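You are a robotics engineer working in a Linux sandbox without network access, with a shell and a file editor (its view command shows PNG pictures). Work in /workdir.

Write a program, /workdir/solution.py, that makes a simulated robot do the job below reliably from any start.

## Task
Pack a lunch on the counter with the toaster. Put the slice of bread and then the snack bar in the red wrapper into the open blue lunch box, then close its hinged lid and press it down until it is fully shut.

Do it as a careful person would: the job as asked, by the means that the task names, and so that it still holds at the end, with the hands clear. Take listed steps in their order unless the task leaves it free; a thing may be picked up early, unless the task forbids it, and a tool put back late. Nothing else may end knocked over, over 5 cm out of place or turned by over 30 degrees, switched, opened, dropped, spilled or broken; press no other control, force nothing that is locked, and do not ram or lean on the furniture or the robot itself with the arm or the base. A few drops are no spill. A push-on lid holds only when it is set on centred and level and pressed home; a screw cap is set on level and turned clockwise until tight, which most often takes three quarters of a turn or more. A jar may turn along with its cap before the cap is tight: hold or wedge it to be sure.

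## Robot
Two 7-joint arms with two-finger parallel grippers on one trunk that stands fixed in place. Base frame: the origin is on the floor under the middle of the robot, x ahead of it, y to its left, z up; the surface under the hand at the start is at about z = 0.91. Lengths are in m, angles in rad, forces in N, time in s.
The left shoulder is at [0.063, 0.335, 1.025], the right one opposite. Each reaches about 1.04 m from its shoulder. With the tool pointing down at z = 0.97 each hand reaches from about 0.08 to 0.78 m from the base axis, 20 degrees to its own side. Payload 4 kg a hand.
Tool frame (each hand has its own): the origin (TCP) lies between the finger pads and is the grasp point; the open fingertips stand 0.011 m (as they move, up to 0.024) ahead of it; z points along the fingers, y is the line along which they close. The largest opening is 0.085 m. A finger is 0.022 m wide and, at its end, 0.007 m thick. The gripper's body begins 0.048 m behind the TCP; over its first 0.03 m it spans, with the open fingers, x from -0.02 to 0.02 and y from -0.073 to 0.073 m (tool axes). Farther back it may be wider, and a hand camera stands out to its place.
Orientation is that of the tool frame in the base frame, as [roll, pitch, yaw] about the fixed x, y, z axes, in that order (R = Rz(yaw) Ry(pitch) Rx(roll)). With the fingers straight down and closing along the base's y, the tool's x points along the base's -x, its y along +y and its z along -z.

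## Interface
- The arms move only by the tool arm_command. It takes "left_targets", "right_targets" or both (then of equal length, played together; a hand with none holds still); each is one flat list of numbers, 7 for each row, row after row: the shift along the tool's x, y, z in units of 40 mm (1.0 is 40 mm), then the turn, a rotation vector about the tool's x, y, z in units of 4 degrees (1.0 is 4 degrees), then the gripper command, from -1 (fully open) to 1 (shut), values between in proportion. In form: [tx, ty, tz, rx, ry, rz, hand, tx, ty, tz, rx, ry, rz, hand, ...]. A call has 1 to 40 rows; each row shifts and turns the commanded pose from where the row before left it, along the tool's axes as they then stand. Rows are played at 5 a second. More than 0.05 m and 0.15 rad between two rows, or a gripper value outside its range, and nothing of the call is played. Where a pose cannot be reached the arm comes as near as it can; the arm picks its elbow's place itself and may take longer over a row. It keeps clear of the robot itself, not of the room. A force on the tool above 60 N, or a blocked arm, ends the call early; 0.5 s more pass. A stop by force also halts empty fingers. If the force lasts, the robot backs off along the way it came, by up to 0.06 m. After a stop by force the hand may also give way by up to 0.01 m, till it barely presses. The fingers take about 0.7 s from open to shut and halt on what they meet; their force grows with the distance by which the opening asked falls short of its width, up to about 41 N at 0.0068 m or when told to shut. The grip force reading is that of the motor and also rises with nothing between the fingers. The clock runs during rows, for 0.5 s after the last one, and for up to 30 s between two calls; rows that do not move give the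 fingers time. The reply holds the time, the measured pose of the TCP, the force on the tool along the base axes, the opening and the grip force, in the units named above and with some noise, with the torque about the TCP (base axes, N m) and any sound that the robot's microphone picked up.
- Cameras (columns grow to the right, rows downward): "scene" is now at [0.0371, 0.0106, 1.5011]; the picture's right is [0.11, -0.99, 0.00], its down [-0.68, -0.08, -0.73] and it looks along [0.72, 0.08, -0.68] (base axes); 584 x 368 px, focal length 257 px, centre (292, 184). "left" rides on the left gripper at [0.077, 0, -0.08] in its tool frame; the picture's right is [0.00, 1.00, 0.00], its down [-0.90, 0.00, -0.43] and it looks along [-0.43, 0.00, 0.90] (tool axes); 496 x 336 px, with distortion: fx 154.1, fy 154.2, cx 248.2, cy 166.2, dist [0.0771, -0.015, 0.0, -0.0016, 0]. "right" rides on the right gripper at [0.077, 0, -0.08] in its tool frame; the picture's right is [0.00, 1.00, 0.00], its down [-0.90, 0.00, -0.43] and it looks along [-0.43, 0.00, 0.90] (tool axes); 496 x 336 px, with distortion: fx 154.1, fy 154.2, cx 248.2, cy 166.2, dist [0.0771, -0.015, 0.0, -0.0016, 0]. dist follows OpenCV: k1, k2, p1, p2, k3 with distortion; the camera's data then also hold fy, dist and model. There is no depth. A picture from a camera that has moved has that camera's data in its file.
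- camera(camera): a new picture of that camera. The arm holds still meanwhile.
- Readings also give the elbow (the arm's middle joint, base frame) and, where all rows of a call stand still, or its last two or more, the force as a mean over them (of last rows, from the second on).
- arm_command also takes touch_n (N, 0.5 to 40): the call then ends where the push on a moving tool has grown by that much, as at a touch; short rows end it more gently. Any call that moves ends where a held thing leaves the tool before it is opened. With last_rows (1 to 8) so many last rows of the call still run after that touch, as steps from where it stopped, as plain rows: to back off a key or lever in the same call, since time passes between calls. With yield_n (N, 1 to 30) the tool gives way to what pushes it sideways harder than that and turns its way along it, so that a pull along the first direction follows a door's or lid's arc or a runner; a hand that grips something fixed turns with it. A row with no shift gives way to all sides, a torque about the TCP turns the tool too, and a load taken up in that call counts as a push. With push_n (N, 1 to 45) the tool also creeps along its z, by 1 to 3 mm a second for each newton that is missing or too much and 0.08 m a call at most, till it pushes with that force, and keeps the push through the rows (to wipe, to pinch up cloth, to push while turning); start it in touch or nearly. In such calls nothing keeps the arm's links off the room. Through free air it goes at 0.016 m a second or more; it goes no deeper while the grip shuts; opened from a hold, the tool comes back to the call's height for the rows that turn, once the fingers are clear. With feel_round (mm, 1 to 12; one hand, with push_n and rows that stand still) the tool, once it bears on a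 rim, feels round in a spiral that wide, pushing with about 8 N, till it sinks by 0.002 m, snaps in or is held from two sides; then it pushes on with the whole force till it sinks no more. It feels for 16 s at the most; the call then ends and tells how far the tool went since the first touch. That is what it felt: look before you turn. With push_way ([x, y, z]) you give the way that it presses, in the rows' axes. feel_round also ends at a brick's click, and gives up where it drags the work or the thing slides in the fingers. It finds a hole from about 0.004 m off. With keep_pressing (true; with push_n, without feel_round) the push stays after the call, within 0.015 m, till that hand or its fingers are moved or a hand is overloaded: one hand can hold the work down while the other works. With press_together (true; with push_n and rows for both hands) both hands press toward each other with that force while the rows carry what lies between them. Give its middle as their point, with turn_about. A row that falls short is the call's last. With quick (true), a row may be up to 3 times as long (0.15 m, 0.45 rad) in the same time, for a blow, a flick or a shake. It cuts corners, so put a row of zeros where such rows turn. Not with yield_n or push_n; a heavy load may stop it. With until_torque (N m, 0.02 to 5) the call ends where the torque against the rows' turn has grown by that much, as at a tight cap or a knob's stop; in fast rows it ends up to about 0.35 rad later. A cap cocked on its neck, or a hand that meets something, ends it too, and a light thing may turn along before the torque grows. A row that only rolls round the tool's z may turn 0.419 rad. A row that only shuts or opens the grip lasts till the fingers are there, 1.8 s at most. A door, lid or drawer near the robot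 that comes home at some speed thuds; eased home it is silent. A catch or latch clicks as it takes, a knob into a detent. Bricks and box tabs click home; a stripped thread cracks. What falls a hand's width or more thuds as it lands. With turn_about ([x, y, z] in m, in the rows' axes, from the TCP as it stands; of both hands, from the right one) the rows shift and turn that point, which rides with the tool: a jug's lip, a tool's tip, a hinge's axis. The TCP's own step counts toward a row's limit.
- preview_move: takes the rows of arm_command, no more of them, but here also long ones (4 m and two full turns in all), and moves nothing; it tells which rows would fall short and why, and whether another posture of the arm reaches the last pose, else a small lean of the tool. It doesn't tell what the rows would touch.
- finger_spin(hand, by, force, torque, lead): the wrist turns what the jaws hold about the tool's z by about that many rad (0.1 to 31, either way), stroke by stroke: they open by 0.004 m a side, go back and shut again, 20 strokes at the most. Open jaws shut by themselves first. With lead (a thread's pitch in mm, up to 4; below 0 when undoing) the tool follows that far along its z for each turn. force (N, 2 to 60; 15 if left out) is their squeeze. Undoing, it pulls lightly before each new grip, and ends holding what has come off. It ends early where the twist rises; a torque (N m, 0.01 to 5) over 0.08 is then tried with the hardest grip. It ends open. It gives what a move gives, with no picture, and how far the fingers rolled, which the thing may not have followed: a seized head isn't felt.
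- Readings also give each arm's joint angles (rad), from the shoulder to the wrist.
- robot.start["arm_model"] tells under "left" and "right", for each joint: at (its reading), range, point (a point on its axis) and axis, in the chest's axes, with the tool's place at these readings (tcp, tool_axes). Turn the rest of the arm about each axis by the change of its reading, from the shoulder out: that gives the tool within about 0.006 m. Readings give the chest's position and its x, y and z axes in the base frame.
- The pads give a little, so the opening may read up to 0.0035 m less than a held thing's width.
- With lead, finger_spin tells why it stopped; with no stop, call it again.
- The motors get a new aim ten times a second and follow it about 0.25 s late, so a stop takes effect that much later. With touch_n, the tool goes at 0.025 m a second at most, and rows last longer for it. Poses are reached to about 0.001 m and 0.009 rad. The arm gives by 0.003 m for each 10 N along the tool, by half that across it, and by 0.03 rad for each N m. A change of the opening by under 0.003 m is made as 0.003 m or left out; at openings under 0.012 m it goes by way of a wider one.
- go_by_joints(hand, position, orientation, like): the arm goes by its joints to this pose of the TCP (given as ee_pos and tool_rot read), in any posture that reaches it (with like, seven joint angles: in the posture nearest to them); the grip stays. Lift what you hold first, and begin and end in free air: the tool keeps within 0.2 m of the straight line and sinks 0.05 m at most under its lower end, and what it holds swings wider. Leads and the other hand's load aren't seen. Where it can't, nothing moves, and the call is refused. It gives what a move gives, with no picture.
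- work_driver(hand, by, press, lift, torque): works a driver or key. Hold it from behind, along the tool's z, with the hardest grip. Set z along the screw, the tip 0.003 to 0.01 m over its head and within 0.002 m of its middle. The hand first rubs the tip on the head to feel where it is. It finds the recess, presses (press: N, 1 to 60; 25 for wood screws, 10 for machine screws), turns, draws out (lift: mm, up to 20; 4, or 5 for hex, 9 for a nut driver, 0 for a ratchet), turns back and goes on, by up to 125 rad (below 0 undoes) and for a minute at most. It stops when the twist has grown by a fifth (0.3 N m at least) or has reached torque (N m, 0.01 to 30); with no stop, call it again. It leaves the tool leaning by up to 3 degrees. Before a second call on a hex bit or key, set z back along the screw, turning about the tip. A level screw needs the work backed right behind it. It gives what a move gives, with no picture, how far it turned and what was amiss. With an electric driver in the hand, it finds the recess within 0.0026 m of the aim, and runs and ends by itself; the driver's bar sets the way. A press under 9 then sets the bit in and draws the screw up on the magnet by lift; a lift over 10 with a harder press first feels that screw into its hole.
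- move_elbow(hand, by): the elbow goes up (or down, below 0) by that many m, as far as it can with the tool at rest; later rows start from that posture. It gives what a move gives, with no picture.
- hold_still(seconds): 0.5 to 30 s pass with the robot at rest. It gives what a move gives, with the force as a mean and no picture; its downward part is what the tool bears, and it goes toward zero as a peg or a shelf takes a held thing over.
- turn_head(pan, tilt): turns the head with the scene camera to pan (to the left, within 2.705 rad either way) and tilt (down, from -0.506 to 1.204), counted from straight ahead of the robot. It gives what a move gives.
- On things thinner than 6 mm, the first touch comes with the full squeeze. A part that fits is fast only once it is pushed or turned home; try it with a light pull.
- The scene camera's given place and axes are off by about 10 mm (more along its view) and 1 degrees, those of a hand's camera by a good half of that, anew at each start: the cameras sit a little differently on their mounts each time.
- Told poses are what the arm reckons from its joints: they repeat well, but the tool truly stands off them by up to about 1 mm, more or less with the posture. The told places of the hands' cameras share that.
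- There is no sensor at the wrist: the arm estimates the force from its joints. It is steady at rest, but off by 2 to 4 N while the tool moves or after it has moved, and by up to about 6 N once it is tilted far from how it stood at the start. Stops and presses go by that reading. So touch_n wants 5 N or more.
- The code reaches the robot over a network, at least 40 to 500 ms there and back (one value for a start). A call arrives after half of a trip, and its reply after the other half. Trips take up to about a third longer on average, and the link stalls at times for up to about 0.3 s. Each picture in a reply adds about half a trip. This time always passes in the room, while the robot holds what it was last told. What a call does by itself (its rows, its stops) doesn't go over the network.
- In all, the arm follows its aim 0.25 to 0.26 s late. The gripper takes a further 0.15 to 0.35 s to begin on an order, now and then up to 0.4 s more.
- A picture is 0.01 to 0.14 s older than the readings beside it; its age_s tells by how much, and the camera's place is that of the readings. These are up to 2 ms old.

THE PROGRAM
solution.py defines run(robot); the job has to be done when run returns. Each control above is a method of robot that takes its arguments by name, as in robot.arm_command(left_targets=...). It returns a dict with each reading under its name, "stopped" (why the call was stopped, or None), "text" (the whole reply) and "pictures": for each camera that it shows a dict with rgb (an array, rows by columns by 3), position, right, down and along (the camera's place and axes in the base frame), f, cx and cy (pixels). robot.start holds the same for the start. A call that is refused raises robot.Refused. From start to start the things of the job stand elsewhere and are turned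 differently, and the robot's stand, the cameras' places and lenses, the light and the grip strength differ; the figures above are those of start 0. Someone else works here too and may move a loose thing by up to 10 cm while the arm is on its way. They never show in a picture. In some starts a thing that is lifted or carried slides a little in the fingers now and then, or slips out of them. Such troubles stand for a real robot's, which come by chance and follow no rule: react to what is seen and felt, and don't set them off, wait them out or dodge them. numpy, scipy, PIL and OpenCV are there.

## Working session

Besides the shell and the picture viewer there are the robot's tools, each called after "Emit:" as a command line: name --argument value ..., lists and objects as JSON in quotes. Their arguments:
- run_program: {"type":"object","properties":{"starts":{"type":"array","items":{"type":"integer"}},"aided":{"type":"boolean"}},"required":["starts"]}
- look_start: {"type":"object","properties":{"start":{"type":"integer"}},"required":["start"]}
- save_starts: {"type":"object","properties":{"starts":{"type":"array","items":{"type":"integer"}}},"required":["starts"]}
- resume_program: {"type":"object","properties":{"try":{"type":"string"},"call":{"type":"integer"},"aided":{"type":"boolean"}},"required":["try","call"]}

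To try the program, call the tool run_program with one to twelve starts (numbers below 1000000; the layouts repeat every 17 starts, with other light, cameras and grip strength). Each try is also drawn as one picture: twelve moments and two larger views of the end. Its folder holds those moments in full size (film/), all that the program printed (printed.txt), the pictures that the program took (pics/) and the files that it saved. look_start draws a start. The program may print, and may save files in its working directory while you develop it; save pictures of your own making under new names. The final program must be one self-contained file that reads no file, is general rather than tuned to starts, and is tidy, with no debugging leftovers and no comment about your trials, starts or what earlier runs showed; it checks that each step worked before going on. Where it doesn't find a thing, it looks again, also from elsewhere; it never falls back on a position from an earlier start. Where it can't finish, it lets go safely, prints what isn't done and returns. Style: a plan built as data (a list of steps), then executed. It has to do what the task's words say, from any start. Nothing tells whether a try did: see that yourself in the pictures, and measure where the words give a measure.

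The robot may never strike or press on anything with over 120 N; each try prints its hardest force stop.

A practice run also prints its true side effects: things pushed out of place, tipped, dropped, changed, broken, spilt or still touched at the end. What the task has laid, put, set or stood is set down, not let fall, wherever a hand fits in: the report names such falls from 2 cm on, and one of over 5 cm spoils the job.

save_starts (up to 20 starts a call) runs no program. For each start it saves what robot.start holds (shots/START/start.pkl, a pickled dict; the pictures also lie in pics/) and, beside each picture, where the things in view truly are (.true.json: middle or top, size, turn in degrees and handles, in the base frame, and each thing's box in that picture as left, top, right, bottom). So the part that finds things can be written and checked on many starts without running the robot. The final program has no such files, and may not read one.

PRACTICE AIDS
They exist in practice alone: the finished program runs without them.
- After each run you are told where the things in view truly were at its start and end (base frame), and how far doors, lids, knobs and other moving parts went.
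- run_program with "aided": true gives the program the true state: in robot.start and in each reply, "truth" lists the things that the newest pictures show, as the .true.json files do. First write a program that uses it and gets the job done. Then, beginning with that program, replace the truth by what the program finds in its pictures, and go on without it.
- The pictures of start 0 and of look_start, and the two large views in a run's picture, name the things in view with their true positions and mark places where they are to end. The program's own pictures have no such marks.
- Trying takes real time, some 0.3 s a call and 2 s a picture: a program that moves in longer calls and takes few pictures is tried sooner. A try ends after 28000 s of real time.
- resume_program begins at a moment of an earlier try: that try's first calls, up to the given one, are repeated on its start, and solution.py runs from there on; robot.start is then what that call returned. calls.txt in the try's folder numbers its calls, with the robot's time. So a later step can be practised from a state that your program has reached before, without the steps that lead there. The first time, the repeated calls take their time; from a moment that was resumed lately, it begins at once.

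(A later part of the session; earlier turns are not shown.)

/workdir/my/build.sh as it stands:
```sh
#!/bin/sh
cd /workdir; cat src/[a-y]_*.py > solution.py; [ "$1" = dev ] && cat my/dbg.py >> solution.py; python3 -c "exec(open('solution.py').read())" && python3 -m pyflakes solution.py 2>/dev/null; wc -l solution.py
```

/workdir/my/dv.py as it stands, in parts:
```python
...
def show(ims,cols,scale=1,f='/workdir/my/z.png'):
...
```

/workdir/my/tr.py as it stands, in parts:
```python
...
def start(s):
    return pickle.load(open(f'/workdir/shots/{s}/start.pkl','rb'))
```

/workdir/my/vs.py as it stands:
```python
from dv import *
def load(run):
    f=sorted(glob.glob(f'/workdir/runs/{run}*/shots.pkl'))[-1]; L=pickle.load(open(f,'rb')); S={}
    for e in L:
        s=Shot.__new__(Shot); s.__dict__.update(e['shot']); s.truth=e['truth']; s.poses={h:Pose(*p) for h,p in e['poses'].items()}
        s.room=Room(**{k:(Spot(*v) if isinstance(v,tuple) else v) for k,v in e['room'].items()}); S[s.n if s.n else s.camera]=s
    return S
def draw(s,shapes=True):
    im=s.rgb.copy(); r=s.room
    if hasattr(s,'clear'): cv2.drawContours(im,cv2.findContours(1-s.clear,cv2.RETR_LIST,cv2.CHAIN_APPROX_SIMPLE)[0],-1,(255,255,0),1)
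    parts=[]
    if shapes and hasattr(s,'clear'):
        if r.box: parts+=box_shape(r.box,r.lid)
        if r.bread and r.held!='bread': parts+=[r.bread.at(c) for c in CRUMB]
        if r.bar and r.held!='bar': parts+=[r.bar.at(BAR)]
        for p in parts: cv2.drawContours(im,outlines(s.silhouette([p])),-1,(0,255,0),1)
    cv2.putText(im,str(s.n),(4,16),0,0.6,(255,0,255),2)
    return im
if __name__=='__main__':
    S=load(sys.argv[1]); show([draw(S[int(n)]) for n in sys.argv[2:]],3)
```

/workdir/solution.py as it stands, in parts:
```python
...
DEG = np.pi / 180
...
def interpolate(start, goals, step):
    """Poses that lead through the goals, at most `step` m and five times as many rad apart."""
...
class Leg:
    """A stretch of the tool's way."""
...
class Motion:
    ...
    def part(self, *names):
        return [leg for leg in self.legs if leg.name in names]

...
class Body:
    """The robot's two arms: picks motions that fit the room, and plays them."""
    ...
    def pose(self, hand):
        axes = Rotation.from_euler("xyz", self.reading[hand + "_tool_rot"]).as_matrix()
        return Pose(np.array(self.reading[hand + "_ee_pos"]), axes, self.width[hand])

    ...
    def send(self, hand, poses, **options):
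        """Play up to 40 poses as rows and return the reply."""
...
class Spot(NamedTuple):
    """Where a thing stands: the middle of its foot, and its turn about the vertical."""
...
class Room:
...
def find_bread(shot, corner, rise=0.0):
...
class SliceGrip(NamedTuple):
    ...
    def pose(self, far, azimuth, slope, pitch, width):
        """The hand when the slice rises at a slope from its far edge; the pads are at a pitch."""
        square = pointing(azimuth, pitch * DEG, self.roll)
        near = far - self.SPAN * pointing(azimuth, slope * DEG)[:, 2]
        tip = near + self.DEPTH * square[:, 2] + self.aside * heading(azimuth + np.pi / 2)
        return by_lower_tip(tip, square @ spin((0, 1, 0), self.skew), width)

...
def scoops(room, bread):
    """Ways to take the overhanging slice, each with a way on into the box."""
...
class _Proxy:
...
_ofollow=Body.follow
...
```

Emit:
run_program --starts '[3,7,8,9,10,11]' --aided true

```text
start 3: the program crashed; ended at 15 s after 7 calls; force stops 0; side effects: none; picture: runs/021_start3/film.png
truly, at the start (base frame, m): slice of bread middle [0.386, 0.1, 0.917]; lunch box middle [0.578, 0.032, 0.931], turned 74.0 degrees; snack bar middle [0.317, -0.034, 0.921], turned 72.0 degrees; lunch box lid middle [0.471, 0.063, 1.02], turned to 105.0 degrees (shut 0.0, open 105.0); lime middle [0.4, -0.23, 0.933], turned -90.0 degrees; toaster cancel button middle [0.525, -0.22, 0.948], slid to -0.0 (shut 0.0, open 0.002); toaster browning dial middle [0.521, -0.28, 0.948], turned to 100.0 degrees (shut 0.0, open 250.0); toaster lever middle [0.631, -0.25, 1.036], slid to -0.0 (shut 0.0, open 0.076); range oven dial middle [0.282, 0.25, 0.857], turned to 0.0 degrees (shut 0.0, open 260.0); toaster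 middle [0.662, -0.25, 1.005], turned -90.0 degrees; range front right knob middle [0.282, 0.354, 0.857], turned to 180.0 degrees (shut 180.0, open 0.0)
truly, at the end (base frame, m): slice of bread middle [0.386, 0.1, 0.917]; lunch box middle [0.578, 0.032, 0.931], turned 74.0 degrees; snack bar middle [0.317, -0.034, 0.921], turned 72.0 degrees; lunch box lid middle [0.471, 0.063, 1.02], turned to 105.0 degrees (shut 0.0, open 105.0); toaster lever middle [0.631, -0.25, 1.036], slid to -0.0 (shut 0.0, open 0.076); toaster cancel button middle [0.525, -0.22, 0.948], slid to -0.0 (shut 0.0, open 0.002); toaster browning dial middle [0.521, -0.28, 0.948], turned to 100.0 degrees (shut 0.0, open 250.0); lime middle [0.4, -0.23, 0.933], turned -90.0 degrees; toaster middle [0.662, -0.25, 1.005], turned -90.0 degrees; saucepan lid middle [0.45, 0.671, 1.035], turned -90.0 degrees; sponge middle [0.36, 0.83, 0.926]; range front left knob middle [0.282, 0.665, 0.857], turned to 180.0 degrees (shut 180.0, open 0.0); saucepan middle [0.45, 0.587, 0.969], turned -90.0 degrees; range back left knob middle [0.282, 0.561, 0.857], turned to 180.0 degrees (shut 180.0, open 0.0); range back right knob middle [0.282, 0.457, 0.857], turned to 180.0 degrees (shut 180.0, open 0.0); top stove counter drawer middle [0.524, -0.14, 0.778], slid to 0.0 (shut 0.0, open 0.475)
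truly, parts that move: lunch box lid turns from 0 (shut) to 105 (open) degrees: 105 at the start, 105 to 105 on the way, 105 at the end; toaster cancel button slides from 0 (shut) to 2 (open) mm: -0 at the start, -0 to -0 on the way, -0 at the end; toaster browning dial turns from 0 (shut) to 250 (open) degrees: 100 at the start, 100 to 100 on the way, 100 at the end; toaster lever slides from 0 (shut) to 76 (open) mm: -0 at the start, -0 to -0 on the way, -0 at the end; range oven dial turns from 0 (shut) to 260 (open) degrees: 0 at the start, 0 to 0 on the way, 0 at the end; range front right knob turns from 180 (shut) to 0 (open) degrees: 180 at the start, 180 to 180 on the way, 180 at the end; range back right knob turns from 180 (shut) to 0 (open) degrees: 180 at the start, 180 to 180 on the way, 180 at the end; range back left knob turns from 180 (shut) to 0 (open) degrees: 180 at the start, 180 to 180 on the way, 180 at the end
Traceback (most recent call last):
  File "solution.py", line 1778, in run
    try: _run(_Proxy(robot))
         ~~~~^^^^^^^^^^^^^^^
  File "solution.py", line 1714, in run
    step.act(job)
    ~~~~~~~~^^^^^
  File "solution.py", line 1771, in act
    try: step.act(job)
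         ~~~~~~~~^^^^^
  File "solution.py", line 1689, in <lambda>
    Step("look over the counter", lambda job: job.eyes.survey(), lambda job: job.knows("corner"), 2),
                                              ~~~~~~~~~~~~~~~^^
  File "solution.py", line 1327, in survey
    shots.append(self.shot(camera))
                 ~~~~~~~~~^^^^^^^^
  File "solution.py", line 1752, in new
    t=_tm.process_time(); r=old(self,*a,**k); after(self,r,_tm.process_time()-t,*a,**k); return r
                            ~~~^^^^^^^^^^^^^
  File "solution.py", line 1315, in shot
    shot = Shot(camera, picture or self.robot.camera(camera=camera)["pictures"][camera], screens)
                                   ~~~~~~~~~~~~~~~~~^^^^^^^^^^^^^^^
  File "solution.py", line 1741, in f
    s.q={h:rep[h+'_joint angles'] for h in HANDS}
           ~~~^^^^^^^^^^^^^^^^^^^
KeyError: 'left_joint angles'

start 7: the program crashed; ended at 18 s after 8 calls; force stops 0; side effects: none; picture: runs/021_start7/film.png
truly, at the start (base frame, m): slice of bread middle [0.447, 0.075, 0.917]; lunch box middle [0.674, 0.104, 0.931], turned -166.0 degrees; snack bar middle [0.431, -0.113, 0.921], turned 114.0 degrees; lunch box lid middle [0.702, -0.004, 1.02], turned to 105.0 degrees (shut 0.0, open 105.0); lime middle [0.467, -0.22, 0.933], turned -90.0 degrees; range oven dial middle [0.382, 0.3, 0.857], turned to 0.0 degrees (shut 0.0, open 260.0); range front right knob middle [0.382, 0.404, 0.857], turned to 180.0 degrees (shut 180.0, open 0.0); toaster browning dial middle [0.622, -0.23, 0.948], turned to 100.0 degrees (shut 0.0, open 250.0); toaster lever middle [0.731, -0.2, 1.036], slid to -0.0 (shut 0.0, open 0.076)
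truly, at the end (base frame, m): slice of bread middle [0.447, 0.075, 0.917]; lunch box middle [0.674, 0.104, 0.931], turned -166.0 degrees; snack bar middle [0.431, -0.113, 0.921], turned 114.0 degrees; lunch box lid middle [0.702, -0.004, 1.02], turned to 105.0 degrees (shut 0.0, open 105.0); lime middle [0.467, -0.22, 0.933], turned -90.0 degrees; toaster browning dial middle [0.622, -0.23, 0.948], turned to 100.0 degrees (shut 0.0, open 250.0); toaster cancel button middle [0.625, -0.17, 0.948], slid to -0.0 (shut 0.0, open 0.002); toaster lever middle [0.731, -0.2, 1.036], slid to -0.0 (shut 0.0, open 0.076); range front left knob middle [0.382, 0.715, 0.857], turned to 180.0 degrees (shut 180.0, open 0.0); toaster middle [0.762, -0.2, 1.005], turned -90.0 degrees; range back left knob middle [0.382, 0.611, 0.857], turned to 180.0 degrees (shut 180.0, open 0.0); saucepan lid middle [0.55, 0.721, 1.035], turned -90.0 degrees; sponge middle [0.46, 0.88, 0.926]; saucepan middle [0.55, 0.638, 0.969], turned -90.0 degrees; range back right knob middle [0.382, 0.508, 0.857], turned to 180.0 degrees (shut 180.0, open 0.0)
truly, parts that move: lunch box lid turns from 0 (shut) to 105 (open) degrees: 105 at the start, 105 to 105 on the way, 105 at the end; range oven dial turns from 0 (shut) to 260 (open) degrees: 0 at the start, 0 to 0 on the way, 0 at the end; range front right knob turns from 180 (shut) to 0 (open) degrees: 180 at the start, 180 to 180 on the way, 180 at the end; toaster browning dial turns from 0 (shut) to 250 (open) degrees: 100 at the start, 100 to 100 on the way, 100 at the end; toaster lever slides from 0 (shut) to 76 (open) mm: -0 at the start, -0 to -0 on the way, -0 at the end; range back right knob turns from 180 (shut) to 0 (open) degrees: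 180 at the start, 180 to 180 on the way, 180 at the end; range back left knob turns from 180 (shut) to 0 (open) degrees: 180 at the start, 180 to 180 on the way, 180 at the end; range front left knob turns from 180 (shut) to 0 (open) degrees: 180 at the start, 180 to 180 on the way, 180 at the end
Traceback (most recent call last):
  File "solution.py", line 1778, in run
    try: _run(_Proxy(robot))
         ~~~~^^^^^^^^^^^^^^^
  File "solution.py", line 1714, in run
    step.act(job)
    ~~~~~~~~^^^^^
  File "solution.py", line 1771, in act
    try: step.act(job)
         ~~~~~~~~^^^^^
  File "solution.py", line 1689, in <lambda>
    Step("look over the counter", lambda job: job.eyes.survey(), lambda job: job.knows("corner"), 2),
                                              ~~~~~~~~~~~~~~~^^
  File "solution.py", line 1327, in survey
    shots.append(self.shot(camera))
                 ~~~~~~~~~^^^^^^^^
  File "solution.py", line 1752, in new
    t=_tm.process_time(); r=old(self,*a,**k); after(self,r,_tm.process_time()-t,*a,**k); return r
                            ~~~^^^^^^^^^^^^^
  File "solution.py", line 1315, in shot
    shot = Shot(camera, picture or self.robot.camera(camera=camera)["pictures"][camera], screens)
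                                   ~~~~~~~~~~~~~~~~~^^^^^^^^^^^^^^^
  File "solution.py", line 1741, in f
    s.q={h:rep[h+'_joint angles'] for h in HANDS}
           ~~~^^^^^^^^^^^^^^^^^^^
KeyError: 'left_joint angles'

start 8: the program crashed; ended at 13 s after 6 calls; force stops 0; side effects: none; picture: runs/021_start8/film.png
truly, at the start (base frame, m): slice of bread middle [0.35, 0.164, 0.917]; lunch box middle [0.631, 0.107, 0.931], turned 43.0 degrees; snack bar middle [0.391, -0.266, 0.921], turned -174.0 degrees; lunch box lid middle [0.554, 0.188, 1.02], turned to 105.0 degrees (shut 0.0, open 105.0); lime middle [0.4, -0.167, 0.933], turned -90.0 degrees; toaster cancel button middle [0.525, -0.17, 0.948], slid to -0.0 (shut 0.0, open 0.002); toaster browning dial middle [0.521, -0.23, 0.948], turned to 100.0 degrees (shut 0.0, open 250.0); toaster lever middle [0.631, -0.2, 1.036], slid to -0.0 (shut 0.0, open 0.076); toaster middle [0.662, -0.2, 1.005], turned -90.0 degrees; range oven dial middle [0.282, 0.3, 0.857], turned to 0.0 degrees (shut 0.0, open 260.0); range front right knob middle [0.282, 0.404, 0.857], turned to 180.0 degrees (shut 180.0, open 0.0)
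truly, at the end (base frame, m): slice of bread middle [0.35, 0.164, 0.917]; lunch box middle [0.631, 0.107, 0.931], turned 43.0 degrees; snack bar middle [0.391, -0.266, 0.921], turned -174.0 degrees; lunch box lid middle [0.554, 0.188, 1.02], turned to 105.0 degrees (shut 0.0, open 105.0); toaster lever middle [0.631, -0.2, 1.036], slid to -0.0 (shut 0.0, open 0.076); toaster browning dial middle [0.521, -0.23, 0.948], turned to 100.0 degrees (shut 0.0, open 250.0); toaster cancel button middle [0.525, -0.17, 0.948], slid to -0.0 (shut 0.0, open 0.002); lime middle [0.4, -0.167, 0.933], turned -90.0 degrees; toaster middle [0.662, -0.2, 1.005], turned -90.0 degrees; saucepan lid middle [0.45, 0.721, 1.035], turned -90.0 degrees; range front left knob middle [0.282, 0.715, 0.857], turned to 180.0 degrees (shut 180.0, open 0.0); saucepan middle [0.45, 0.637, 0.969], turned -90.0 degrees; range back left knob middle [0.282, 0.611, 0.857], turned to 180.0 degrees (shut 180.0, open 0.0); range back right knob middle [0.282, 0.507, 0.857], turned to 180.0 degrees (shut 180.0, open 0.0); top stove counter drawer middle [0.524, -0.09, 0.778], slid to 0.0 (shut 0.0, open 0.475)
truly, parts that move: lunch box lid turns from 0 (shut) to 105 (open) degrees: 105 at the start, 105 to 105 on the way, 105 at the end; toaster cancel button slides from 0 (shut) to 2 (open) mm: -0 at the start, -0 to -0 on the way, -0 at the end; toaster browning dial turns from 0 (shut) to 250 (open) degrees: 100 at the start, 100 to 100 on the way, 100 at the end; toaster lever slides from 0 (shut) to 76 (open) mm: -0 at the start, -0 to -0 on the way, -0 at the end; range oven dial turns from 0 (shut) to 260 (open) degrees: 0 at the start, 0 to 0 on the way, 0 at the end; range front right knob turns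 from 180 (shut) to 0 (open) degrees: 180 at the start, 180 to 180 on the way, 180 at the end; range back right knob turns from 180 (shut) to 0 (open) degrees: 180 at the start, 180 to 180 on the way, 180 at the end; range back left knob turns from 180 (shut) to 0 (open) degrees: 180 at the start, 180 to 180 on the way, 180 at the end
Traceback (most recent call last):
  File "solution.py", line 1778, in run
    try: _run(_Proxy(robot))
         ~~~~^^^^^^^^^^^^^^^
  File "solution.py", line 1714, in run
    step.act(job)
    ~~~~~~~~^^^^^
  File "solution.py", line 1771, in act
    try: step.act(job)
         ~~~~~~~~^^^^^
  File "solution.py", line 1689, in <lambda>
    Step("look over the counter", lambda job: job.eyes.survey(), lambda job: job.knows("corner"), 2),
                                              ~~~~~~~~~~~~~~~^^
  File "solution.py", line 1327, in survey
    shots.append(self.shot(camera))
                 ~~~~~~~~~^^^^^^^^
  File "solution.py", line 1752, in new
    t=_tm.process_time(); r=old(self,*a,**k); after(self,r,_tm.process_time()-t,*a,**k); return r
                            ~~~^^^^^^^^^^^^^
  File "solution.py", line 1315, in shot
    shot = Shot(camera, picture or self.robot.camera(camera=camera)["pictures"][camera], screens)
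                                   ~~~~~~~~~~~~~~~~~^^^^^^^^^^^^^^^
  File "solution.py", line 1741, in f
    s.q={h:rep[h+'_joint angles'] for h in HANDS}
           ~~~^^^^^^^^^^^^^^^^^^^
KeyError: 'left_joint angles'

start 9: the program crashed; ended at 14 s after 7 calls; force stops 0; side effects: none; picture: runs/021_start9/film.png
truly, at the start (base frame, m): slice of bread middle [0.433, 0.098, 0.917]; lunch box middle [0.651, 0.167, 0.931], turned -156.0 degrees; snack bar middle [0.504, -0.049, 0.921], turned 34.0 degrees; lunch box lid middle [0.697, 0.065, 1.02], turned to 105.0 degrees (shut 0.0, open 105.0); lime middle [0.561, -0.17, 0.933], turned -90.0 degrees; toaster browning dial middle [0.621, -0.18, 0.948], turned to 100.0 degrees (shut 0.0, open 250.0); range oven dial middle [0.382, 0.35, 0.857], turned to 0.0 degrees (shut 0.0, open 260.0); toaster lever middle [0.731, -0.15, 1.036], slid to -0.0 (shut 0.0, open 0.076); range front right knob middle [0.382, 0.454, 0.857], turned to 180.0 degrees (shut 180.0, open 0.0)
truly, at the end (base frame, m): slice of bread middle [0.433, 0.098, 0.917]; lunch box middle [0.651, 0.167, 0.931], turned -156.0 degrees; snack bar middle [0.504, -0.049, 0.921], turned 34.0 degrees; lunch box lid middle [0.697, 0.065, 1.02], turned to 105.0 degrees (shut 0.0, open 105.0); lime middle [0.561, -0.17, 0.933], turned -90.0 degrees; toaster browning dial middle [0.621, -0.18, 0.948], turned to 100.0 degrees (shut 0.0, open 250.0); toaster cancel button middle [0.625, -0.12, 0.948], slid to -0.0 (shut 0.0, open 0.002); toaster lever middle [0.731, -0.15, 1.036], slid to -0.0 (shut 0.0, open 0.076); range front left knob middle [0.382, 0.765, 0.857], turned to 180.0 degrees (shut 180.0, open 0.0); range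 back left knob middle [0.382, 0.661, 0.857], turned to 180.0 degrees (shut 180.0, open 0.0); toaster middle [0.762, -0.15, 1.005], turned -90.0 degrees; saucepan lid middle [0.55, 0.771, 1.035], turned -90.0 degrees; range back right knob middle [0.382, 0.557, 0.857], turned to 180.0 degrees (shut 180.0, open 0.0); saucepan middle [0.55, 0.687, 0.969], turned -90.0 degrees; range front right knob middle [0.382, 0.454, 0.857], turned to 180.0 degrees (shut 180.0, open 0.0)
truly, parts that move: lunch box lid turns from 0 (shut) to 105 (open) degrees: 105 at the start, 105 to 105 on the way, 105 at the end; toaster browning dial turns from 0 (shut) to 250 (open) degrees: 100 at the start, 100 to 100 on the way, 100 at the end; range oven dial turns from 0 (shut) to 260 (open) degrees: 0 at the start, 0 to 0 on the way, 0 at the end; toaster lever slides from 0 (shut) to 76 (open) mm: -0 at the start, -0 to -0 on the way, -0 at the end; range front right knob turns from 180 (shut) to 0 (open) degrees: 180 at the start, 180 to 180 on the way, 180 at the end; range back right knob turns from 180 (shut) to 0 (open) degrees: 180 at the start, 180 to 180 on the way, 180 at the end; range back left knob turns from 180 (shut) to 0 (open) degrees: 180 at the start, 180 to 180 on the way, 180 at the end; range front left knob turns from 180 (shut) to 0 (open) degrees: 180 at the start, 180 to 180 on the way, 180 at the end
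Traceback (most recent call last):
  File "solution.py", line 1778, in run
    try: _run(_Proxy(robot))
         ~~~~^^^^^^^^^^^^^^^
  File "solution.py", line 1714, in run
    step.act(job)
    ~~~~~~~~^^^^^
  File "solution.py", line 1771, in act
    try: step.act(job)
         ~~~~~~~~^^^^^
  File "solution.py", line 1689, in <lambda>
    Step("look over the counter", lambda job: job.eyes.survey(), lambda job: job.knows("corner"), 2),
                                              ~~~~~~~~~~~~~~~^^
  File "solution.py", line 1327, in survey
    shots.append(self.shot(camera))
                 ~~~~~~~~~^^^^^^^^
  File "solution.py", line 1752, in new
    t=_tm.process_time(); r=old(self,*a,**k); after(self,r,_tm.process_time()-t,*a,**k); return r
                            ~~~^^^^^^^^^^^^^
  File "solution.py", line 1315, in shot
    shot = Shot(camera, picture or self.robot.camera(camera=camera)["pictures"][camera], screens)
                                   ~~~~~~~~~~~~~~~~~^^^^^^^^^^^^^^^
  File "solution.py", line 1741, in f
    s.q={h:rep[h+'_joint angles'] for h in HANDS}
           ~~~^^^^^^^^^^^^^^^^^^^
KeyError: 'left_joint angles'

start 10: the program crashed; ended at 13 s after 6 calls; force stops 0; side effects: none; picture: runs/021_start10/film.png
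truly, at the start (base frame, m): slice of bread middle [0.457, 0.063, 0.917]; lunch box middle [0.637, 0.087, 0.931], turned 112.0 degrees; snack bar middle [0.34, -0.083, 0.921], turned -156.0 degrees; lunch box lid middle [0.533, 0.045, 1.02], turned to 105.0 degrees (shut 0.0, open 105.0); lime middle [0.455, -0.22, 0.933], turned -90.0 degrees; toaster cancel button middle [0.525, -0.17, 0.948], slid to -0.0 (shut 0.0, open 0.002); toaster browning dial middle [0.521, -0.23, 0.948], turned to 100.0 degrees (shut 0.0, open 250.0); toaster lever middle [0.631, -0.2, 1.036], slid to -0.0 (shut 0.0, open 0.076); toaster middle [0.662, -0.2, 1.005], turned -90.0 degrees; range oven dial middle [0.282, 0.3, 0.857], turned to 0.0 degrees (shut 0.0, open 260.0); range front right knob middle [0.282, 0.404, 0.857], turned to 180.0 degrees (shut 180.0, open 0.0)
truly, at the end (base frame, m): slice of bread middle [0.457, 0.063, 0.917]; lunch box middle [0.637, 0.087, 0.931], turned 112.0 degrees; snack bar middle [0.34, -0.083, 0.921], turned -156.0 degrees; lunch box lid middle [0.533, 0.045, 1.02], turned to 105.0 degrees (shut 0.0, open 105.0); toaster lever middle [0.631, -0.2, 1.036], slid to -0.0 (shut 0.0, open 0.076); toaster browning dial middle [0.521, -0.23, 0.948], turned to 100.0 degrees (shut 0.0, open 250.0); lime middle [0.455, -0.22, 0.933], turned -90.0 degrees; toaster cancel button middle [0.525, -0.17, 0.948], slid to -0.0 (shut 0.0, open 0.002); toaster middle [0.662, -0.2, 1.005], turned -90.0 degrees; saucepan lid middle [0.45, 0.721, 1.035], turned -90.0 degrees; range front left knob middle [0.282, 0.715, 0.857], turned to 180.0 degrees (shut 180.0, open 0.0); saucepan middle [0.45, 0.637, 0.969], turned -90.0 degrees; range back left knob middle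 [0.282, 0.611, 0.857], turned to 180.0 degrees (shut 180.0, open 0.0); range back right knob middle [0.282, 0.507, 0.857], turned to 180.0 degrees (shut 180.0, open 0.0); top stove counter drawer middle [0.524, -0.09, 0.778], slid to 0.0 (shut 0.0, open 0.475)
truly, parts that move: lunch box lid turns from 0 (shut) to 105 (open) degrees: 105 at the start, 105 to 105 on the way, 105 at the end; toaster cancel button slides from 0 (shut) to 2 (open) mm: -0 at the start, -0 to -0 on the way, -0 at the end; toaster browning dial turns from 0 (shut) to 250 (open) degrees: 100 at the start, 100 to 100 on the way, 100 at the end; toaster lever slides from 0 (shut) to 76 (open) mm: -0 at the start, -0 to -0 on the way, -0 at the end; range oven dial turns from 0 (shut) to 260 (open) degrees: 0 at the start, 0 to 0 on the way, 0 at the end; range front right knob turns from 180 (shut) to 0 (open) degrees: 180 at the start, 180 to 180 on the way, 180 at the end; range back right knob turns from 180 (shut) to 0 (open) degrees: 180 at the start, 180 to 180 on the way, 180 at the end; range back left knob turns from 180 (shut) to 0 (open) degrees: 180 at the start, 180 to 180 on the way, 180 at the end
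Traceback (most recent call last):
  File "solution.py", line 1778, in run
    try: _run(_Proxy(robot))
         ~~~~^^^^^^^^^^^^^^^
  File "solution.py", line 1714, in run
    step.act(job)
    ~~~~~~~~^^^^^
  File "solution.py", line 1771, in act
    try: step.act(job)
         ~~~~~~~~^^^^^
  File "solution.py", line 1689, in <lambda>
    Step("look over the counter", lambda job: job.eyes.survey(), lambda job: job.knows("corner"), 2),
                                              ~~~~~~~~~~~~~~~^^
  File "solution.py", line 1327, in survey
    shots.append(self.shot(camera))
                 ~~~~~~~~~^^^^^^^^
  File "solution.py", line 1752, in new
    t=_tm.process_time(); r=old(self,*a,**k); after(self,r,_tm.process_time()-t,*a,**k); return r
                            ~~~^^^^^^^^^^^^^
  File "solution.py", line 1315, in shot
    shot = Shot(camera, picture or self.robot.camera(camera=camera)["pictures"][camera], screens)
                                   ~~~~~~~~~~~~~~~~~^^^^^^^^^^^^^^^
  File "solution.py", line 1741, in f
    s.q={h:rep[h+'_joint angles'] for h in HANDS}
           ~~~^^^^^^^^^^^^^^^^^^^
KeyError: 'left_joint angles'

start 11: the program crashed; ended at 13 s after 6 calls; force stops 0; side effects: none; picture: runs/021_start11/film.png
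truly, at the start (base frame, m): slice of bread middle [0.481, 0.15, 0.917]; lunch box middle [0.687, 0.073, 0.931], turned -177.0 degrees; snack bar middle [0.441, -0.313, 0.921], turned 165.0 degrees; lunch box lid middle [0.693, -0.039, 1.02], turned to 105.0 degrees (shut 0.0, open 105.0); lime middle [0.448, -0.22, 0.933], turned -90.0 degrees; toaster browning dial middle [0.621, -0.23, 0.948], turned to 100.0 degrees (shut 0.0, open 250.0); range oven dial middle [0.382, 0.3, 0.857], turned to 0.0 degrees (shut 0.0, open 260.0); toaster lever middle [0.731, -0.2, 1.036], slid to -0.0 (shut 0.0, open 0.076); range front right knob middle [0.382, 0.404, 0.857], turned to 180.0 degrees (shut 180.0, open 0.0)
truly, at the end (base frame, m): slice of bread middle [0.481, 0.15, 0.917]; lunch box middle [0.687, 0.073, 0.931], turned -177.0 degrees; snack bar middle [0.441, -0.313, 0.921], turned 165.0 degrees; lunch box lid middle [0.693, -0.039, 1.02], turned to 105.0 degrees (shut 0.0, open 105.0); lime middle [0.448, -0.22, 0.933], turned -90.0 degrees; toaster browning dial middle [0.621, -0.23, 0.948], turned to 100.0 degrees (shut 0.0, open 250.0); toaster cancel button middle [0.625, -0.17, 0.948], slid to -0.0 (shut 0.0, open 0.002); toaster lever middle [0.731, -0.2, 1.036], slid to -0.0 (shut 0.0, open 0.076); range front left knob middle [0.382, 0.715, 0.857], turned to 180.0 degrees (shut 180.0, open 0.0); toaster middle [0.762, -0.2, 1.005], turned -90.0 degrees; range back left knob middle [0.382, 0.611, 0.857], turned to 180.0 degrees (shut 180.0, open 0.0); saucepan lid middle [0.55, 0.721, 1.035], turned -90.0 degrees; saucepan middle [0.55, 0.637, 0.969], turned -90.0 degrees; range back right knob middle [0.382, 0.507, 0.857], turned to 180.0 degrees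 (shut 180.0, open 0.0)
truly, parts that move: lunch box lid turns from 0 (shut) to 105 (open) degrees: 105 at the start, 105 to 105 on the way, 105 at the end; toaster browning dial turns from 0 (shut) to 250 (open) degrees: 100 at the start, 100 to 100 on the way, 100 at the end; range oven dial turns from 0 (shut) to 260 (open) degrees: 0 at the start, 0 to 0 on the way, 0 at the end; toaster lever slides from 0 (shut) to 76 (open) mm: -0 at the start, -0 to -0 on the way, -0 at the end; range front right knob turns from 180 (shut) to 0 (open) degrees: 180 at the start, 180 to 180 on the way, 180 at the end; range back right knob turns from 180 (shut) to 0 (open) degrees: 180 at the start, 180 to 180 on the way, 180 at the end; range back left knob turns from 180 (shut) to 0 (open) degrees: 180 at the start, 180 to 180 on the way, 180 at the end; range front left knob turns from 180 (shut) to 0 (open) degrees: 180 at the start, 180 to 180 on the way, 180 at the end
Traceback (most recent call last):
  File "solution.py", line 1778, in run
    try: _run(_Proxy(robot))
         ~~~~^^^^^^^^^^^^^^^
  File "solution.py", line 1714, in run
    step.act(job)
    ~~~~~~~~^^^^^
  File "solution.py", line 1771, in act
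    try: step.act(job)
         ~~~~~~~~^^^^^
  File "solution.py", line 1689, in <lambda>
    Step("look over the counter", lambda job: job.eyes.survey(), lambda job: job.knows("corner"), 2),
                                              ~~~~~~~~~~~~~~~^^
  File "solution.py", line 1327, in survey
    shots.append(self.shot(camera))
                 ~~~~~~~~~^^^^^^^^
  File "solution.py", line 1752, in new
    t=_tm.process_time(); r=old(self,*a,**k); after(self,r,_tm.process_time()-t,*a,**k); return r
                            ~~~^^^^^^^^^^^^^
  File "solution.py", line 1315, in shot
    shot = Shot(camera, picture or self.robot.camera(camera=camera)["pictures"][camera], screens)
                                   ~~~~~~~~~~~~~~~~~^^^^^^^^^^^^^^^
  File "solution.py", line 1741, in f
    s.q={h:rep[h+'_joint angles'] for h in HANDS}
           ~~~^^^^^^^^^^^^^^^^^^^
KeyError: 'left_joint angles'
```

```bash
cd /workdir/my; sed -i "s/            s.q={h:rep\[h+'_joint angles'\] for h in HANDS}/            if k!='camera': s.q={h:rep[h+'_joint angles'] for h in HANDS}/" dbg.py; grep -n "s.q=" dbg.py; ./build.sh dev
```

```text
9:    def __init__(s,r): s.r=r; s.start=r.start; s.Refused=r.Refused; s.clock=0; s.n=0; s.q={}; s.note(r.start)
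23:            if k!='camera': s.q={h:rep[h+'_joint angles'] for h in HANDS}
1801 solution.py
```

Emit:
run_program --starts '[3]' --aided true

```text
start 3: the program ran to its end; ended at 403 s after 186 calls; force stops 0; side effects: bread on the floor; bread is still touched; bread was dropped, not set down; slice of bread was let fall 92 cm into its place; picture: runs/022_start3/film.png
truly, at the start (base frame, m): slice of bread middle [0.386, 0.1, 0.917]; lunch box middle [0.578, 0.032, 0.931], turned 74.0 degrees; snack bar middle [0.317, -0.034, 0.921], turned 72.0 degrees; lunch box lid middle [0.471, 0.063, 1.02], turned to 105.0 degrees (shut 0.0, open 105.0); lime middle [0.4, -0.23, 0.933], turned -90.0 degrees; toaster cancel button middle [0.525, -0.22, 0.948], slid to -0.0 (shut 0.0, open 0.002); toaster browning dial middle [0.521, -0.28, 0.948], turned to 100.0 degrees (shut 0.0, open 250.0); toaster lever middle [0.631, -0.25, 1.036], slid to -0.0 (shut 0.0, open 0.076); range oven dial middle [0.282, 0.25, 0.857], turned to 0.0 degrees (shut 0.0, open 260.0); toaster middle [0.662, -0.25, 1.005], turned -90.0 degrees; range front right knob middle [0.282, 0.354, 0.857], turned to 180.0 degrees (shut 180.0, open 0.0)
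truly, at the end (base frame, m): slice of bread middle [0.248, 0.128, 0.015]; lunch box middle [0.578, 0.032, 0.932], turned 74.0 degrees; snack bar middle [0.317, -0.034, 0.921], turned 72.0 degrees; lunch box lid middle [0.471, 0.063, 1.02], turned to 105.0 degrees (shut 0.0, open 105.0); saucepan lid middle [0.45, 0.671, 1.035], turned -90.0 degrees; sponge middle [0.36, 0.83, 0.926]; range front left knob middle [0.282, 0.665, 0.857], turned to 180.0 degrees (shut 180.0, open 0.0); saucepan middle [0.45, 0.587, 0.969], turned -90.0 degrees; range back left knob middle [0.282, 0.561, 0.857], turned to 180.0 degrees (shut 180.0, open 0.0); range back right knob middle [0.282, 0.457, 0.857], turned to 180.0 degrees (shut 180.0, open 0.0)
truly, parts that move: lunch box lid turns from 0 (shut) to 105 (open) degrees: 105 at the start, 105 to 105 on the way, 105 at the end; toaster cancel button slides from 0 (shut) to 2 (open) mm: -0 at the start, -0 to -0 on the way, -0 at the end; toaster browning dial turns from 0 (shut) to 250 (open) degrees: 100 at the start, 100 to 100 on the way, 100 at the end; toaster lever slides from 0 (shut) to 76 (open) mm: -0 at the start, -0 to -0 on the way, -0 at the end; range oven dial turns from 0 (shut) to 260 (open) degrees: 0 at the start, 0 to 0 on the way, 0 at the end; range front right knob turns from 180 (shut) to 0 (open) degrees: 180 at the start, 180 to 180 on the way, 180 at the end; range back right knob turns from 180 (shut) to 0 (open) degrees: 180 at the start, 180 to 180 on the way, 180 at the end; range back left knob turns from 180 (shut) to 0 (open) degrees: 180 at the start, 180 to 180 on the way, 180 at the end
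Setback at 'take the bread': the move 'close' ended early: stopped in row 12 (right hand): the held thing left the tool; the commanded pose is now the measured one
Setback at 'take the bread': the bread is not where it was expected
Setback at 'find the bread': the bread was not found
Setback at 'find the bread': the bread was not found
Setback at 'find the bread': the bread was not found
Setback at 'find the bread': the bread was not found
Not done: find the bread; find the snack bar; slide the bread to the counter's edge; take the bread; lay the bread in the box; ease the bread flat; take the snack bar; set the snack bar in the box; fold the lid down; press the lid shut; take the hands away
```

```bash
cd /workdir; grep -v "see \(box\|bar\)" runs/022_start3/trace.txt | cut -c1-200
```

```text
#0 t0 look over the counter
  #12 joints r 3.1s from [ 0.65  0.08 -0.08  1.38  0.18  1.48 -0.72] like [ 0.37 -0.03 -0.23  1.45  0.01  1.51 -0.14] got [ 0.57 -0.04 -0.04  1.46  0.01  1.5  -0.15]
  #14 joints r 2.6s from [ 0.12 -0.14 -0.36  1.53 -0.17  1.53  0.44] like [-0.57  0.06 -0.18  1.36 -0.08  1.61  0.97] got [-0.41  0.05 -0.    1.37 -0.1   1.61  0.99]
    see bread [25, 29] o0.95 v1.00 err(0,0 yaw1) 
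   truth box[0.578,0.032,0.931]74.0/0 bread[0.386,0.1,0.917]/0.923 bar[0.317,-0.034,0.921]72.0/0 lid 105.0
#29 t59 slide the bread to the counter's edge
  plan slide the bread to the edge: r c0.8 az-179 p90 [0.386 0.1   1.013]  0s
  #42 joints r 2.2s from [-0.5  -0.05 -0.08  1.66 -0.02  1.69  1.82] like [ 0.09  0.01 -0.29  1.51  0.2   1.51  2.  ] got [-0.08  0.02 -0.47  1.5   0.2   1.52  1.99]
    see bread [47] o0.97 v0.50 err(-1,-1 yaw1) 
    see bread [50] o0.92 v0.50 err(-1,-2 yaw-0) 
  #51 {'touch_n': 8} [0.3852 0.0997 0.9432] [ 0.1 -1.4  1.3]
    see bread [54] o0.95 v0.54 err(-2,0 yaw-3) 
   truth box[0.578,0.032,0.931]74.0/0 bread[0.303,0.096,0.916]/0.923 bar[0.317,-0.034,0.921]72.0/0 lid 105.0
#55 t125 take the bread
  plan take the bread: r c4.5 az16 p43 [0.233 0.096 0.957] [ 1.57 -0.24  0.  ] 6s
    see bread [63] o0.95 v1.00 err(-2,-2 yaw-3) 
      lift #66 slice [40 33 -1] [-46  41  20] [65  7 80] [-36  11 101] w 0.0652
  #67 t159 arm_command stop=stopped in row 12 (right hand): the held thing left the tool; the commanded pose is now the measured one []
      close #67 slice [39 11  6] [-46  14  24] [ 62 -24  93] [-36 -20 109] w 0.012
  SETBACK the move 'close' ended early: stopped in row 12 (right hand): the held thing left the tool; the commanded pose is now the measured one
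   truth box[0.578,0.032,0.932]74.0/0 bread[0.315,0.096,0.93]/0.968 bar[0.317,-0.034,0.921]72.0/0 lid 105.0
#68 t161 take the bread
  plan take the bread: r c2.8 az7 p45 [0.233 0.096 0.957] [ 1.57 -0.12  0.  ] 7s
    see bread [71] o0.00 v0.00  
  #75 t183 go_by_joints stop=None ['heard: thud, thud']
    see bread [79] o0.00 v0.00  
    see bread [83] o0.46 v0.84 err(285,289 yaw-151) 
    see bread [88] o0.00 v0.00  
  SETBACK the bread is not where it was expected
   truth box[0.578,0.032,0.932]74.0/0 bread[0.248,0.128,0.015]/0.064 bar[0.317,-0.034,0.921]72.0/0 lid 105.0
#89 t204 find the bread
    see bread [97] o0.49 v1.00 err(622,-517 yaw-31) 
  #101 joints r 2.6s from [-1.63 -0.34 -1.45  1.31 -0.29  1.64 -0.26] like [-1.75 -0.23 -2.03  1.28 -0.38  1.56 -0.87] got [-1.69 -0.26 -1.93  1.28 -0.42  1.57 -0.84]
    see bread [102] o0.66 v0.67 err(123,173 yaw-96) 
  #103 joints r 2.8s from [-1.69 -0.26 -1.93  1.28 -0.42  1.57 -0.84] like [-1.76  0.03 -2.14  1.43 -0.04  1.55 -0.67] got [-1.61  0.02 -2.    1.43 -0.04  1.56 -0.67]
    see bread [105] o0.00 v0.00  
  #106 joints r 6.0s from [-1.74  0.33 -2.32  1.59  0.38  1.56 -0.55] like [-1.95 -0.04 -1.72  1.71 -0.07  1.59 -0.4 ] got [-1.87 -0.08 -1.61  1.71 -0.1   1.6  -0.36]
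    see bread [111] o0.00 v0.00  
  #115 joints r 2.3s from [-1.91 -0.7  -2.17  0.67 -0.46  1.54 -0.17] like [-1.95 -0.44 -2.68  0.94 -0.26  1.54  0.23] got [-1.9  -0.46 -2.56  0.94 -0.32  1.55  0.27]
    see bread [116] o0.00 v0.00  
  #117 joints r 3.3s from [-1.9  -0.46 -2.56  0.94 -0.32  1.55  0.27] like [-1.87 -0.18 -2.18  1.36 -0.06  1.43 -0.34] got [-1.79 -0.2  -2.07  1.36 -0.1   1.44 -0.31]
    see bread [118] o0.62 v1.00 err(155,178 yaw-134) 
  SETBACK the bread was not found
   truth box[0.578,0.032,0.932]74.0/0 bread[0.248,0.128,0.015]/0.064 bar[0.317,-0.034,0.921]72.0/0 lid 105.0
#118 t270 find the bread
  #120 joints r 2.3s from [-1.58 -0.06 -1.46  1.39  0.16  1.52  0.08] like [-1.47  0.04 -0.98  1.32  0.11  1.58  0.55] got [-1.59  0.05 -1.11  1.32  0.12  1.58  0.53]
    see bread [123] o0.50 v1.00 err(628,-507 yaw18) 
  #126 joints r 2.7s from [-1.51 -0.13 -0.43  1.46 -0.17  1.81  0.9 ] like [-1.58 -0.19 -0.91  1.4  -0.27  1.74  0.34] got [-1.48 -0.16 -0.86  1.4  -0.25  1.73  0.3 ]
    see bread [129] o0.63 v0.75 err(136,175 yaw-114) 
  #130 joints r 3.0s from [-1.62 -0.32 -1.76  1.28 -0.51  1.61 -0.78] like [-1.62  0.07 -1.97  1.42 -0.06  1.59 -0.37] got [-1.51  0.09 -1.89  1.41 -0.04  1.59 -0.41]
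    see bread [132] o0.00 v0.00  
    see bread [135] o0.00 v0.00  
    see bread [139] o0.00 v0.00  
    see bread [141] o0.56 v1.00 err(152,171 yaw-130) 
  SETBACK the bread was not found
   truth box[0.578,0.032,0.932]74.0/0 bread[0.248,0.128,0.015]/0.064 bar[0.317,-0.034,0.921]72.0/0 lid 105.0
#141 t314 find the bread
    see bread [146] o0.50 v1.00 err(627,-503 yaw18) 
  #148 joints r 2.5s from [-1.26  0.13 -0.35  1.27 -0.13  1.66  0.95] like [-1.44  0.01 -0.9   1.34 -0.22  1.62  0.37] got [-1.23  0.   -0.69  1.34 -0.23  1.62  0.36]
    see bread [151] o0.62 v0.75 err(147,172 yaw-128) 
  #152 joints r 2.8s from [-1.63 -0.32 -1.78  1.27 -0.5   1.61 -0.78] like [-1.87 -0.03 -2.14  1.43 -0.13  1.56 -0.57] got [-1.71 -0.04 -1.96  1.44 -0.14  1.56 -0.56]
  #153 joints r 2.1s from [-1.71 -0.04 -1.96  1.44 -0.14  1.56 -0.56] like [-2.11  0.25 -2.5   1.59  0.25  1.51 -0.37] got [-1.99  0.27 -2.43  1.59  0.28  1.52 -0.42]
    see bread [154] o0.00 v0.00  
    see bread [156] o0.00 v0.00  
    see bread [159] o0.00 v0.00  
    see bread [161] o0.63 v1.00 err(156,175 yaw-132) 
  SETBACK the bread was not found
   truth box[0.578,0.032,0.932]74.0/0 bread[0.248,0.128,0.015]/0.064 bar[0.317,-0.034,0.921]72.0/0 lid 105.0
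#161 t353 find the bread
    see bread [165] o0.51 v1.00 err(615,-501 yaw-163) 
  #168 joints r 2.8s from [-1.4   0.16 -0.81  1.66 -0.09  1.52  0.4 ] like [-1.53 -0.07 -1.32  1.46 -0.28  1.56 -0.2 ] got [-1.42 -0.06 -1.24  1.47 -0.27  1.55 -0.22]
    see bread [170] o0.66 v0.75 err(149,173 yaw-127) 
  #171 joints r 2.9s from [-1.62 -0.32 -1.76  1.28 -0.52  1.61 -0.77] like [-1.85 -0.03 -2.12  1.43 -0.13  1.56 -0.58] got [-1.69 -0.04 -1.95  1.44 -0.14  1.56 -0.56]
  #172 joints r 2.2s from [-1.69 -0.04 -1.95  1.44 -0.14  1.56 -0.56] like [-2.08  0.26 -2.48  1.59  0.26  1.51 -0.38] got [-1.96  0.28 -2.41  1.59  0.3   1.52 -0.44]
    see bread [173] o0.00 v0.00  
    see bread [176] o0.00 v0.00  
  #178 joints r 2.3s from [-1.86 -0.3  -2.55  1.3  -0.08  1.13 -0.2 ] like [-1.9  -0.24 -2.72  1.35 -0.22  1.06  0.25] got [-1.82 -0.25 -2.61  1.35 -0.26  1.06  0.27]
    see bread [179] o0.00 v0.00  
  #180 joints r 3.6s from [-1.82 -0.25 -2.61  1.35 -0.26  1.06  0.27] like [-1.93  0.14 -2.2   1.69 -0.03  1.03  0.29] got [-1.83  0.16 -2.12  1.68  0.01  1.03  0.26]
    see bread [182] o0.61 v1.00 err(153,172 yaw-131) 
  SETBACK the bread was not found
   truth box[0.578,0.032,0.932]74.0/0 bread[0.248,0.128,0.015]/0.064 bar[0.317,-0.034,0.921]72.0/0 lid 105.0
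```

```bash
cd /workdir/my; export OMP_NUM_THREADS=1; cat > x1.py <<'E'
# resume experiment: scoop step by step with pictures
import pickle,sys
from vs import *
S=load('022_start3'); s=S[64]; r=s.room
st=pickle.load(open('/workdir/shots/3/start.pkl','rb'))
m=S[63]; 
b=find_bread(m,r.corner).spot
src=open('/workdir/solution.py').read()
src+=f'''
def run(robot):
    from numpy import array
    robot.start['arm_model']={st['arm_model']!r}
    robot.start['pictures']={{'scene':{{'position':{list(map(float,st['pictures']['scene']['position']))}}}}}
    room=Room(corner=Spot(array({r.corner.place.tolist()}),0),box=Spot(array({r.box.place.tolist()}),{r.box.yaw}),bread=Spot(array({b.place.tolist()}),{b.yaw}))
    P=_Proxy(robot); B=Body(P,room); h='right'; B.width[h]=0.065
    m=[m for m in scoops(room,room.bread) if m.hand==h and abs(m.grip.skew+14*DEG)<0.01 and m.grip.roll>0 and m.grip.aside==0][0]
    def tell(tag):
        P.camera(camera=h); t=_T['slice of bread']; p=B.pose(h); c=(np.array(t['corners'])-p.place)@p.axes*1000; c=c[np.argsort(c[:,2])]
        print(tag,*[np.int32(np.round(x)) for x in c],t['centre'],t['top_z'],B.reading[h+'_width'],B.reading[h+'_grasp_force'],B.reading['stopped'])
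    _ofollow(B,h,Leg('s',[m.start]),*m.part('enter')); tell('enter')
    g=m.part('lift')[0].goals
    for i in range(0,12,4): B.send(h,g[i:i+4]); tell('lift')
    g=m.part('close')[0].goals
    for i in range(0,12,3): B.send(h,g[i:i+3]); tell('close')
    B.send(h,interpolate(B.pose(h),m.part('clear')[0].goals,0.01)); tell('clear')
'''
open('/workdir/solution.py','w').write(src)
E
python3 x1.py; sed -n 62,66p ../runs/022_start3/calls.txt
```

```text
62 149.7 s arm_command
63 149.9 s camera
64 150.3 s camera
65 152.6 s arm_command
66 155.7 s arm_command
```

Emit:
resume_program --try "022_start3" --call 64 --aided true

```text
start 3: the program ran to its end; ended at 168 s after 18 calls; force stops 0; side effects: bread is still touched; picture: runs/023_start3/film.png
truly, at the start (base frame, m): slice of bread middle [0.386, 0.1, 0.917]; lunch box middle [0.578, 0.032, 0.931], turned 74.0 degrees; snack bar middle [0.317, -0.034, 0.921], turned 72.0 degrees; lunch box lid middle [0.471, 0.063, 1.02], turned to 105.0 degrees (shut 0.0, open 105.0); lime middle [0.4, -0.23, 0.933], turned -90.0 degrees; toaster cancel button middle [0.525, -0.22, 0.948], slid to -0.0 (shut 0.0, open 0.002); toaster browning dial middle [0.521, -0.28, 0.948], turned to 100.0 degrees (shut 0.0, open 250.0); toaster lever middle [0.631, -0.25, 1.036], slid to -0.0 (shut 0.0, open 0.076); range oven dial middle [0.282, 0.25, 0.857], turned to 0.0 degrees (shut 0.0, open 260.0); toaster middle [0.662, -0.25, 1.005], turned -90.0 degrees; range front right knob middle [0.282, 0.354, 0.857], turned to 180.0 degrees (shut 180.0, open 0.0)
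truly, at the end (base frame, m): slice of bread middle [0.337, 0.094, 0.965]; lunch box middle [0.578, 0.032, 0.931], turned 74.0 degrees; snack bar middle [0.317, -0.034, 0.921], turned 72.0 degrees; lunch box lid middle [0.471, 0.063, 1.02], turned to 105.0 degrees (shut 0.0, open 105.0); range oven dial middle [0.282, 0.25, 0.857], turned to 0.0 degrees (shut 0.0, open 260.0); saucepan lid middle [0.45, 0.671, 1.035], turned -90.0 degrees; sponge middle [0.36, 0.83, 0.926]; range front right knob middle [0.282, 0.354, 0.857], turned to 180.0 degrees (shut 180.0, open 0.0); range front left knob middle [0.282, 0.665, 0.857], turned to 180.0 degrees (shut 180.0, open 0.0); saucepan middle [0.45, 0.587, 0.969], turned -90.0 degrees; lime middle [0.4, -0.23, 0.933], turned -90.0 degrees; range back left knob middle [0.282, 0.561, 0.857], turned to 180.0 degrees (shut 180.0, open 0.0); toaster cancel button middle [0.525, -0.22, 0.948], slid to -0.0 (shut 0.0, open 0.002); top stove counter drawer middle [0.524, -0.14, 0.778], slid to 0.0 (shut 0.0, open 0.475); range back right knob middle [0.282, 0.457, 0.857], turned to 180.0 degrees (shut 180.0, open 0.0); toaster browning dial middle [0.521, -0.28, 0.948], turned to 100.0 degrees (shut 0.0, open 250.0)
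truly, parts that move: lunch box lid turns from 0 (shut) to 105 (open) degrees: 105 at the start, 105 to 105 on the way, 105 at the end; toaster cancel button slides from 0 (shut) to 2 (open) mm: -0 at the start, -0 to -0 on the way, -0 at the end; toaster browning dial turns from 0 (shut) to 250 (open) degrees: 100 at the start, 100 to 100 on the way, 100 at the end; toaster lever slides from 0 (shut) to 76 (open) mm: -0 at the start, -0 to -0 on the way, -0 at the end; range oven dial turns from 0 (shut) to 260 (open) degrees: 0 at the start, 0 to 0 on the way, 0 at the end; range front right knob turns from 180 (shut) to 0 (open) degrees: 180 at the start, 180 to 180 on the way, 180 at the end; range back right knob turns from 180 (shut) to 0 (open) degrees: 180 at the start, 180 to 180 on the way, 180 at the end; range back left knob turns from 180 (shut) to 0 (open) degrees: 180 at the start, 180 to 180 on the way, 180 at the end
enter [ 36  14 -18] [-51  15   1] [ 55 -57  46] [-38 -56  73] [0.303, 0.096, 0.916] 0.923 0.0652 0.0 None
lift [40 31 -7] [-46  36  15] [ 61 -32  61] [-32 -33  89] [0.308, 0.096, 0.919] 0.938 0.0652 0.2 None
lift [40 33 -4] [-45  38  14] [ 60 -15  79] [-36  -7 100] [0.309, 0.096, 0.925] 0.957 0.0652 0.1 None
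lift [41 33 -1] [-46  41  20] [65  6 78] [-36   9 100] [0.314, 0.095, 0.932] 0.974 0.0652 0.2 None
close [40 24  4] [-46  33  25] [64 -3 83] [-36   1 105] [0.315, 0.095, 0.932] 0.974 0.0471 0.0 None
close [41 16  8] [-46  23  28] [ 65 -12  86] [-30 -10 112] [0.314, 0.095, 0.932] 0.974 0.0296 0.7 None
close [40  8  5] [-46  17  30] [ 62 -23  92] [-36 -19 108] [0.315, 0.096, 0.931] 0.97 0.0097 1.4 None
close [40  8  5] [-45  17  30] [ 62 -23  92] [-30 -20 112] [0.315, 0.095, 0.931] 0.97 0.0097 0.4 None
clear [40 11  7] [-46  15  28] [70 33 84] [-36  37 110] [0.337, 0.094, 0.965] 1.02 0.0097 1.1 None
```

```bash
cd /workdir/my; export OMP_NUM_THREADS=1; python3 - <<'E'
from dv import *
fs=sorted(glob.glob('../runs/023_start3/pics/*right.png'))[-9:]
show([cv2.imread(f)[60:290,140:370,::-1] for f in fs],5,1.6)
E
ls ../runs/023_start3/film
```

```text
00_0s.png
01_14s.png
02_26s.png
03_37s.png
04_52s.png
05_77s.png
06_97s.png
07_109s.png
08_123s.png
09_143s.png
10_159s.png
11_168s.png
```

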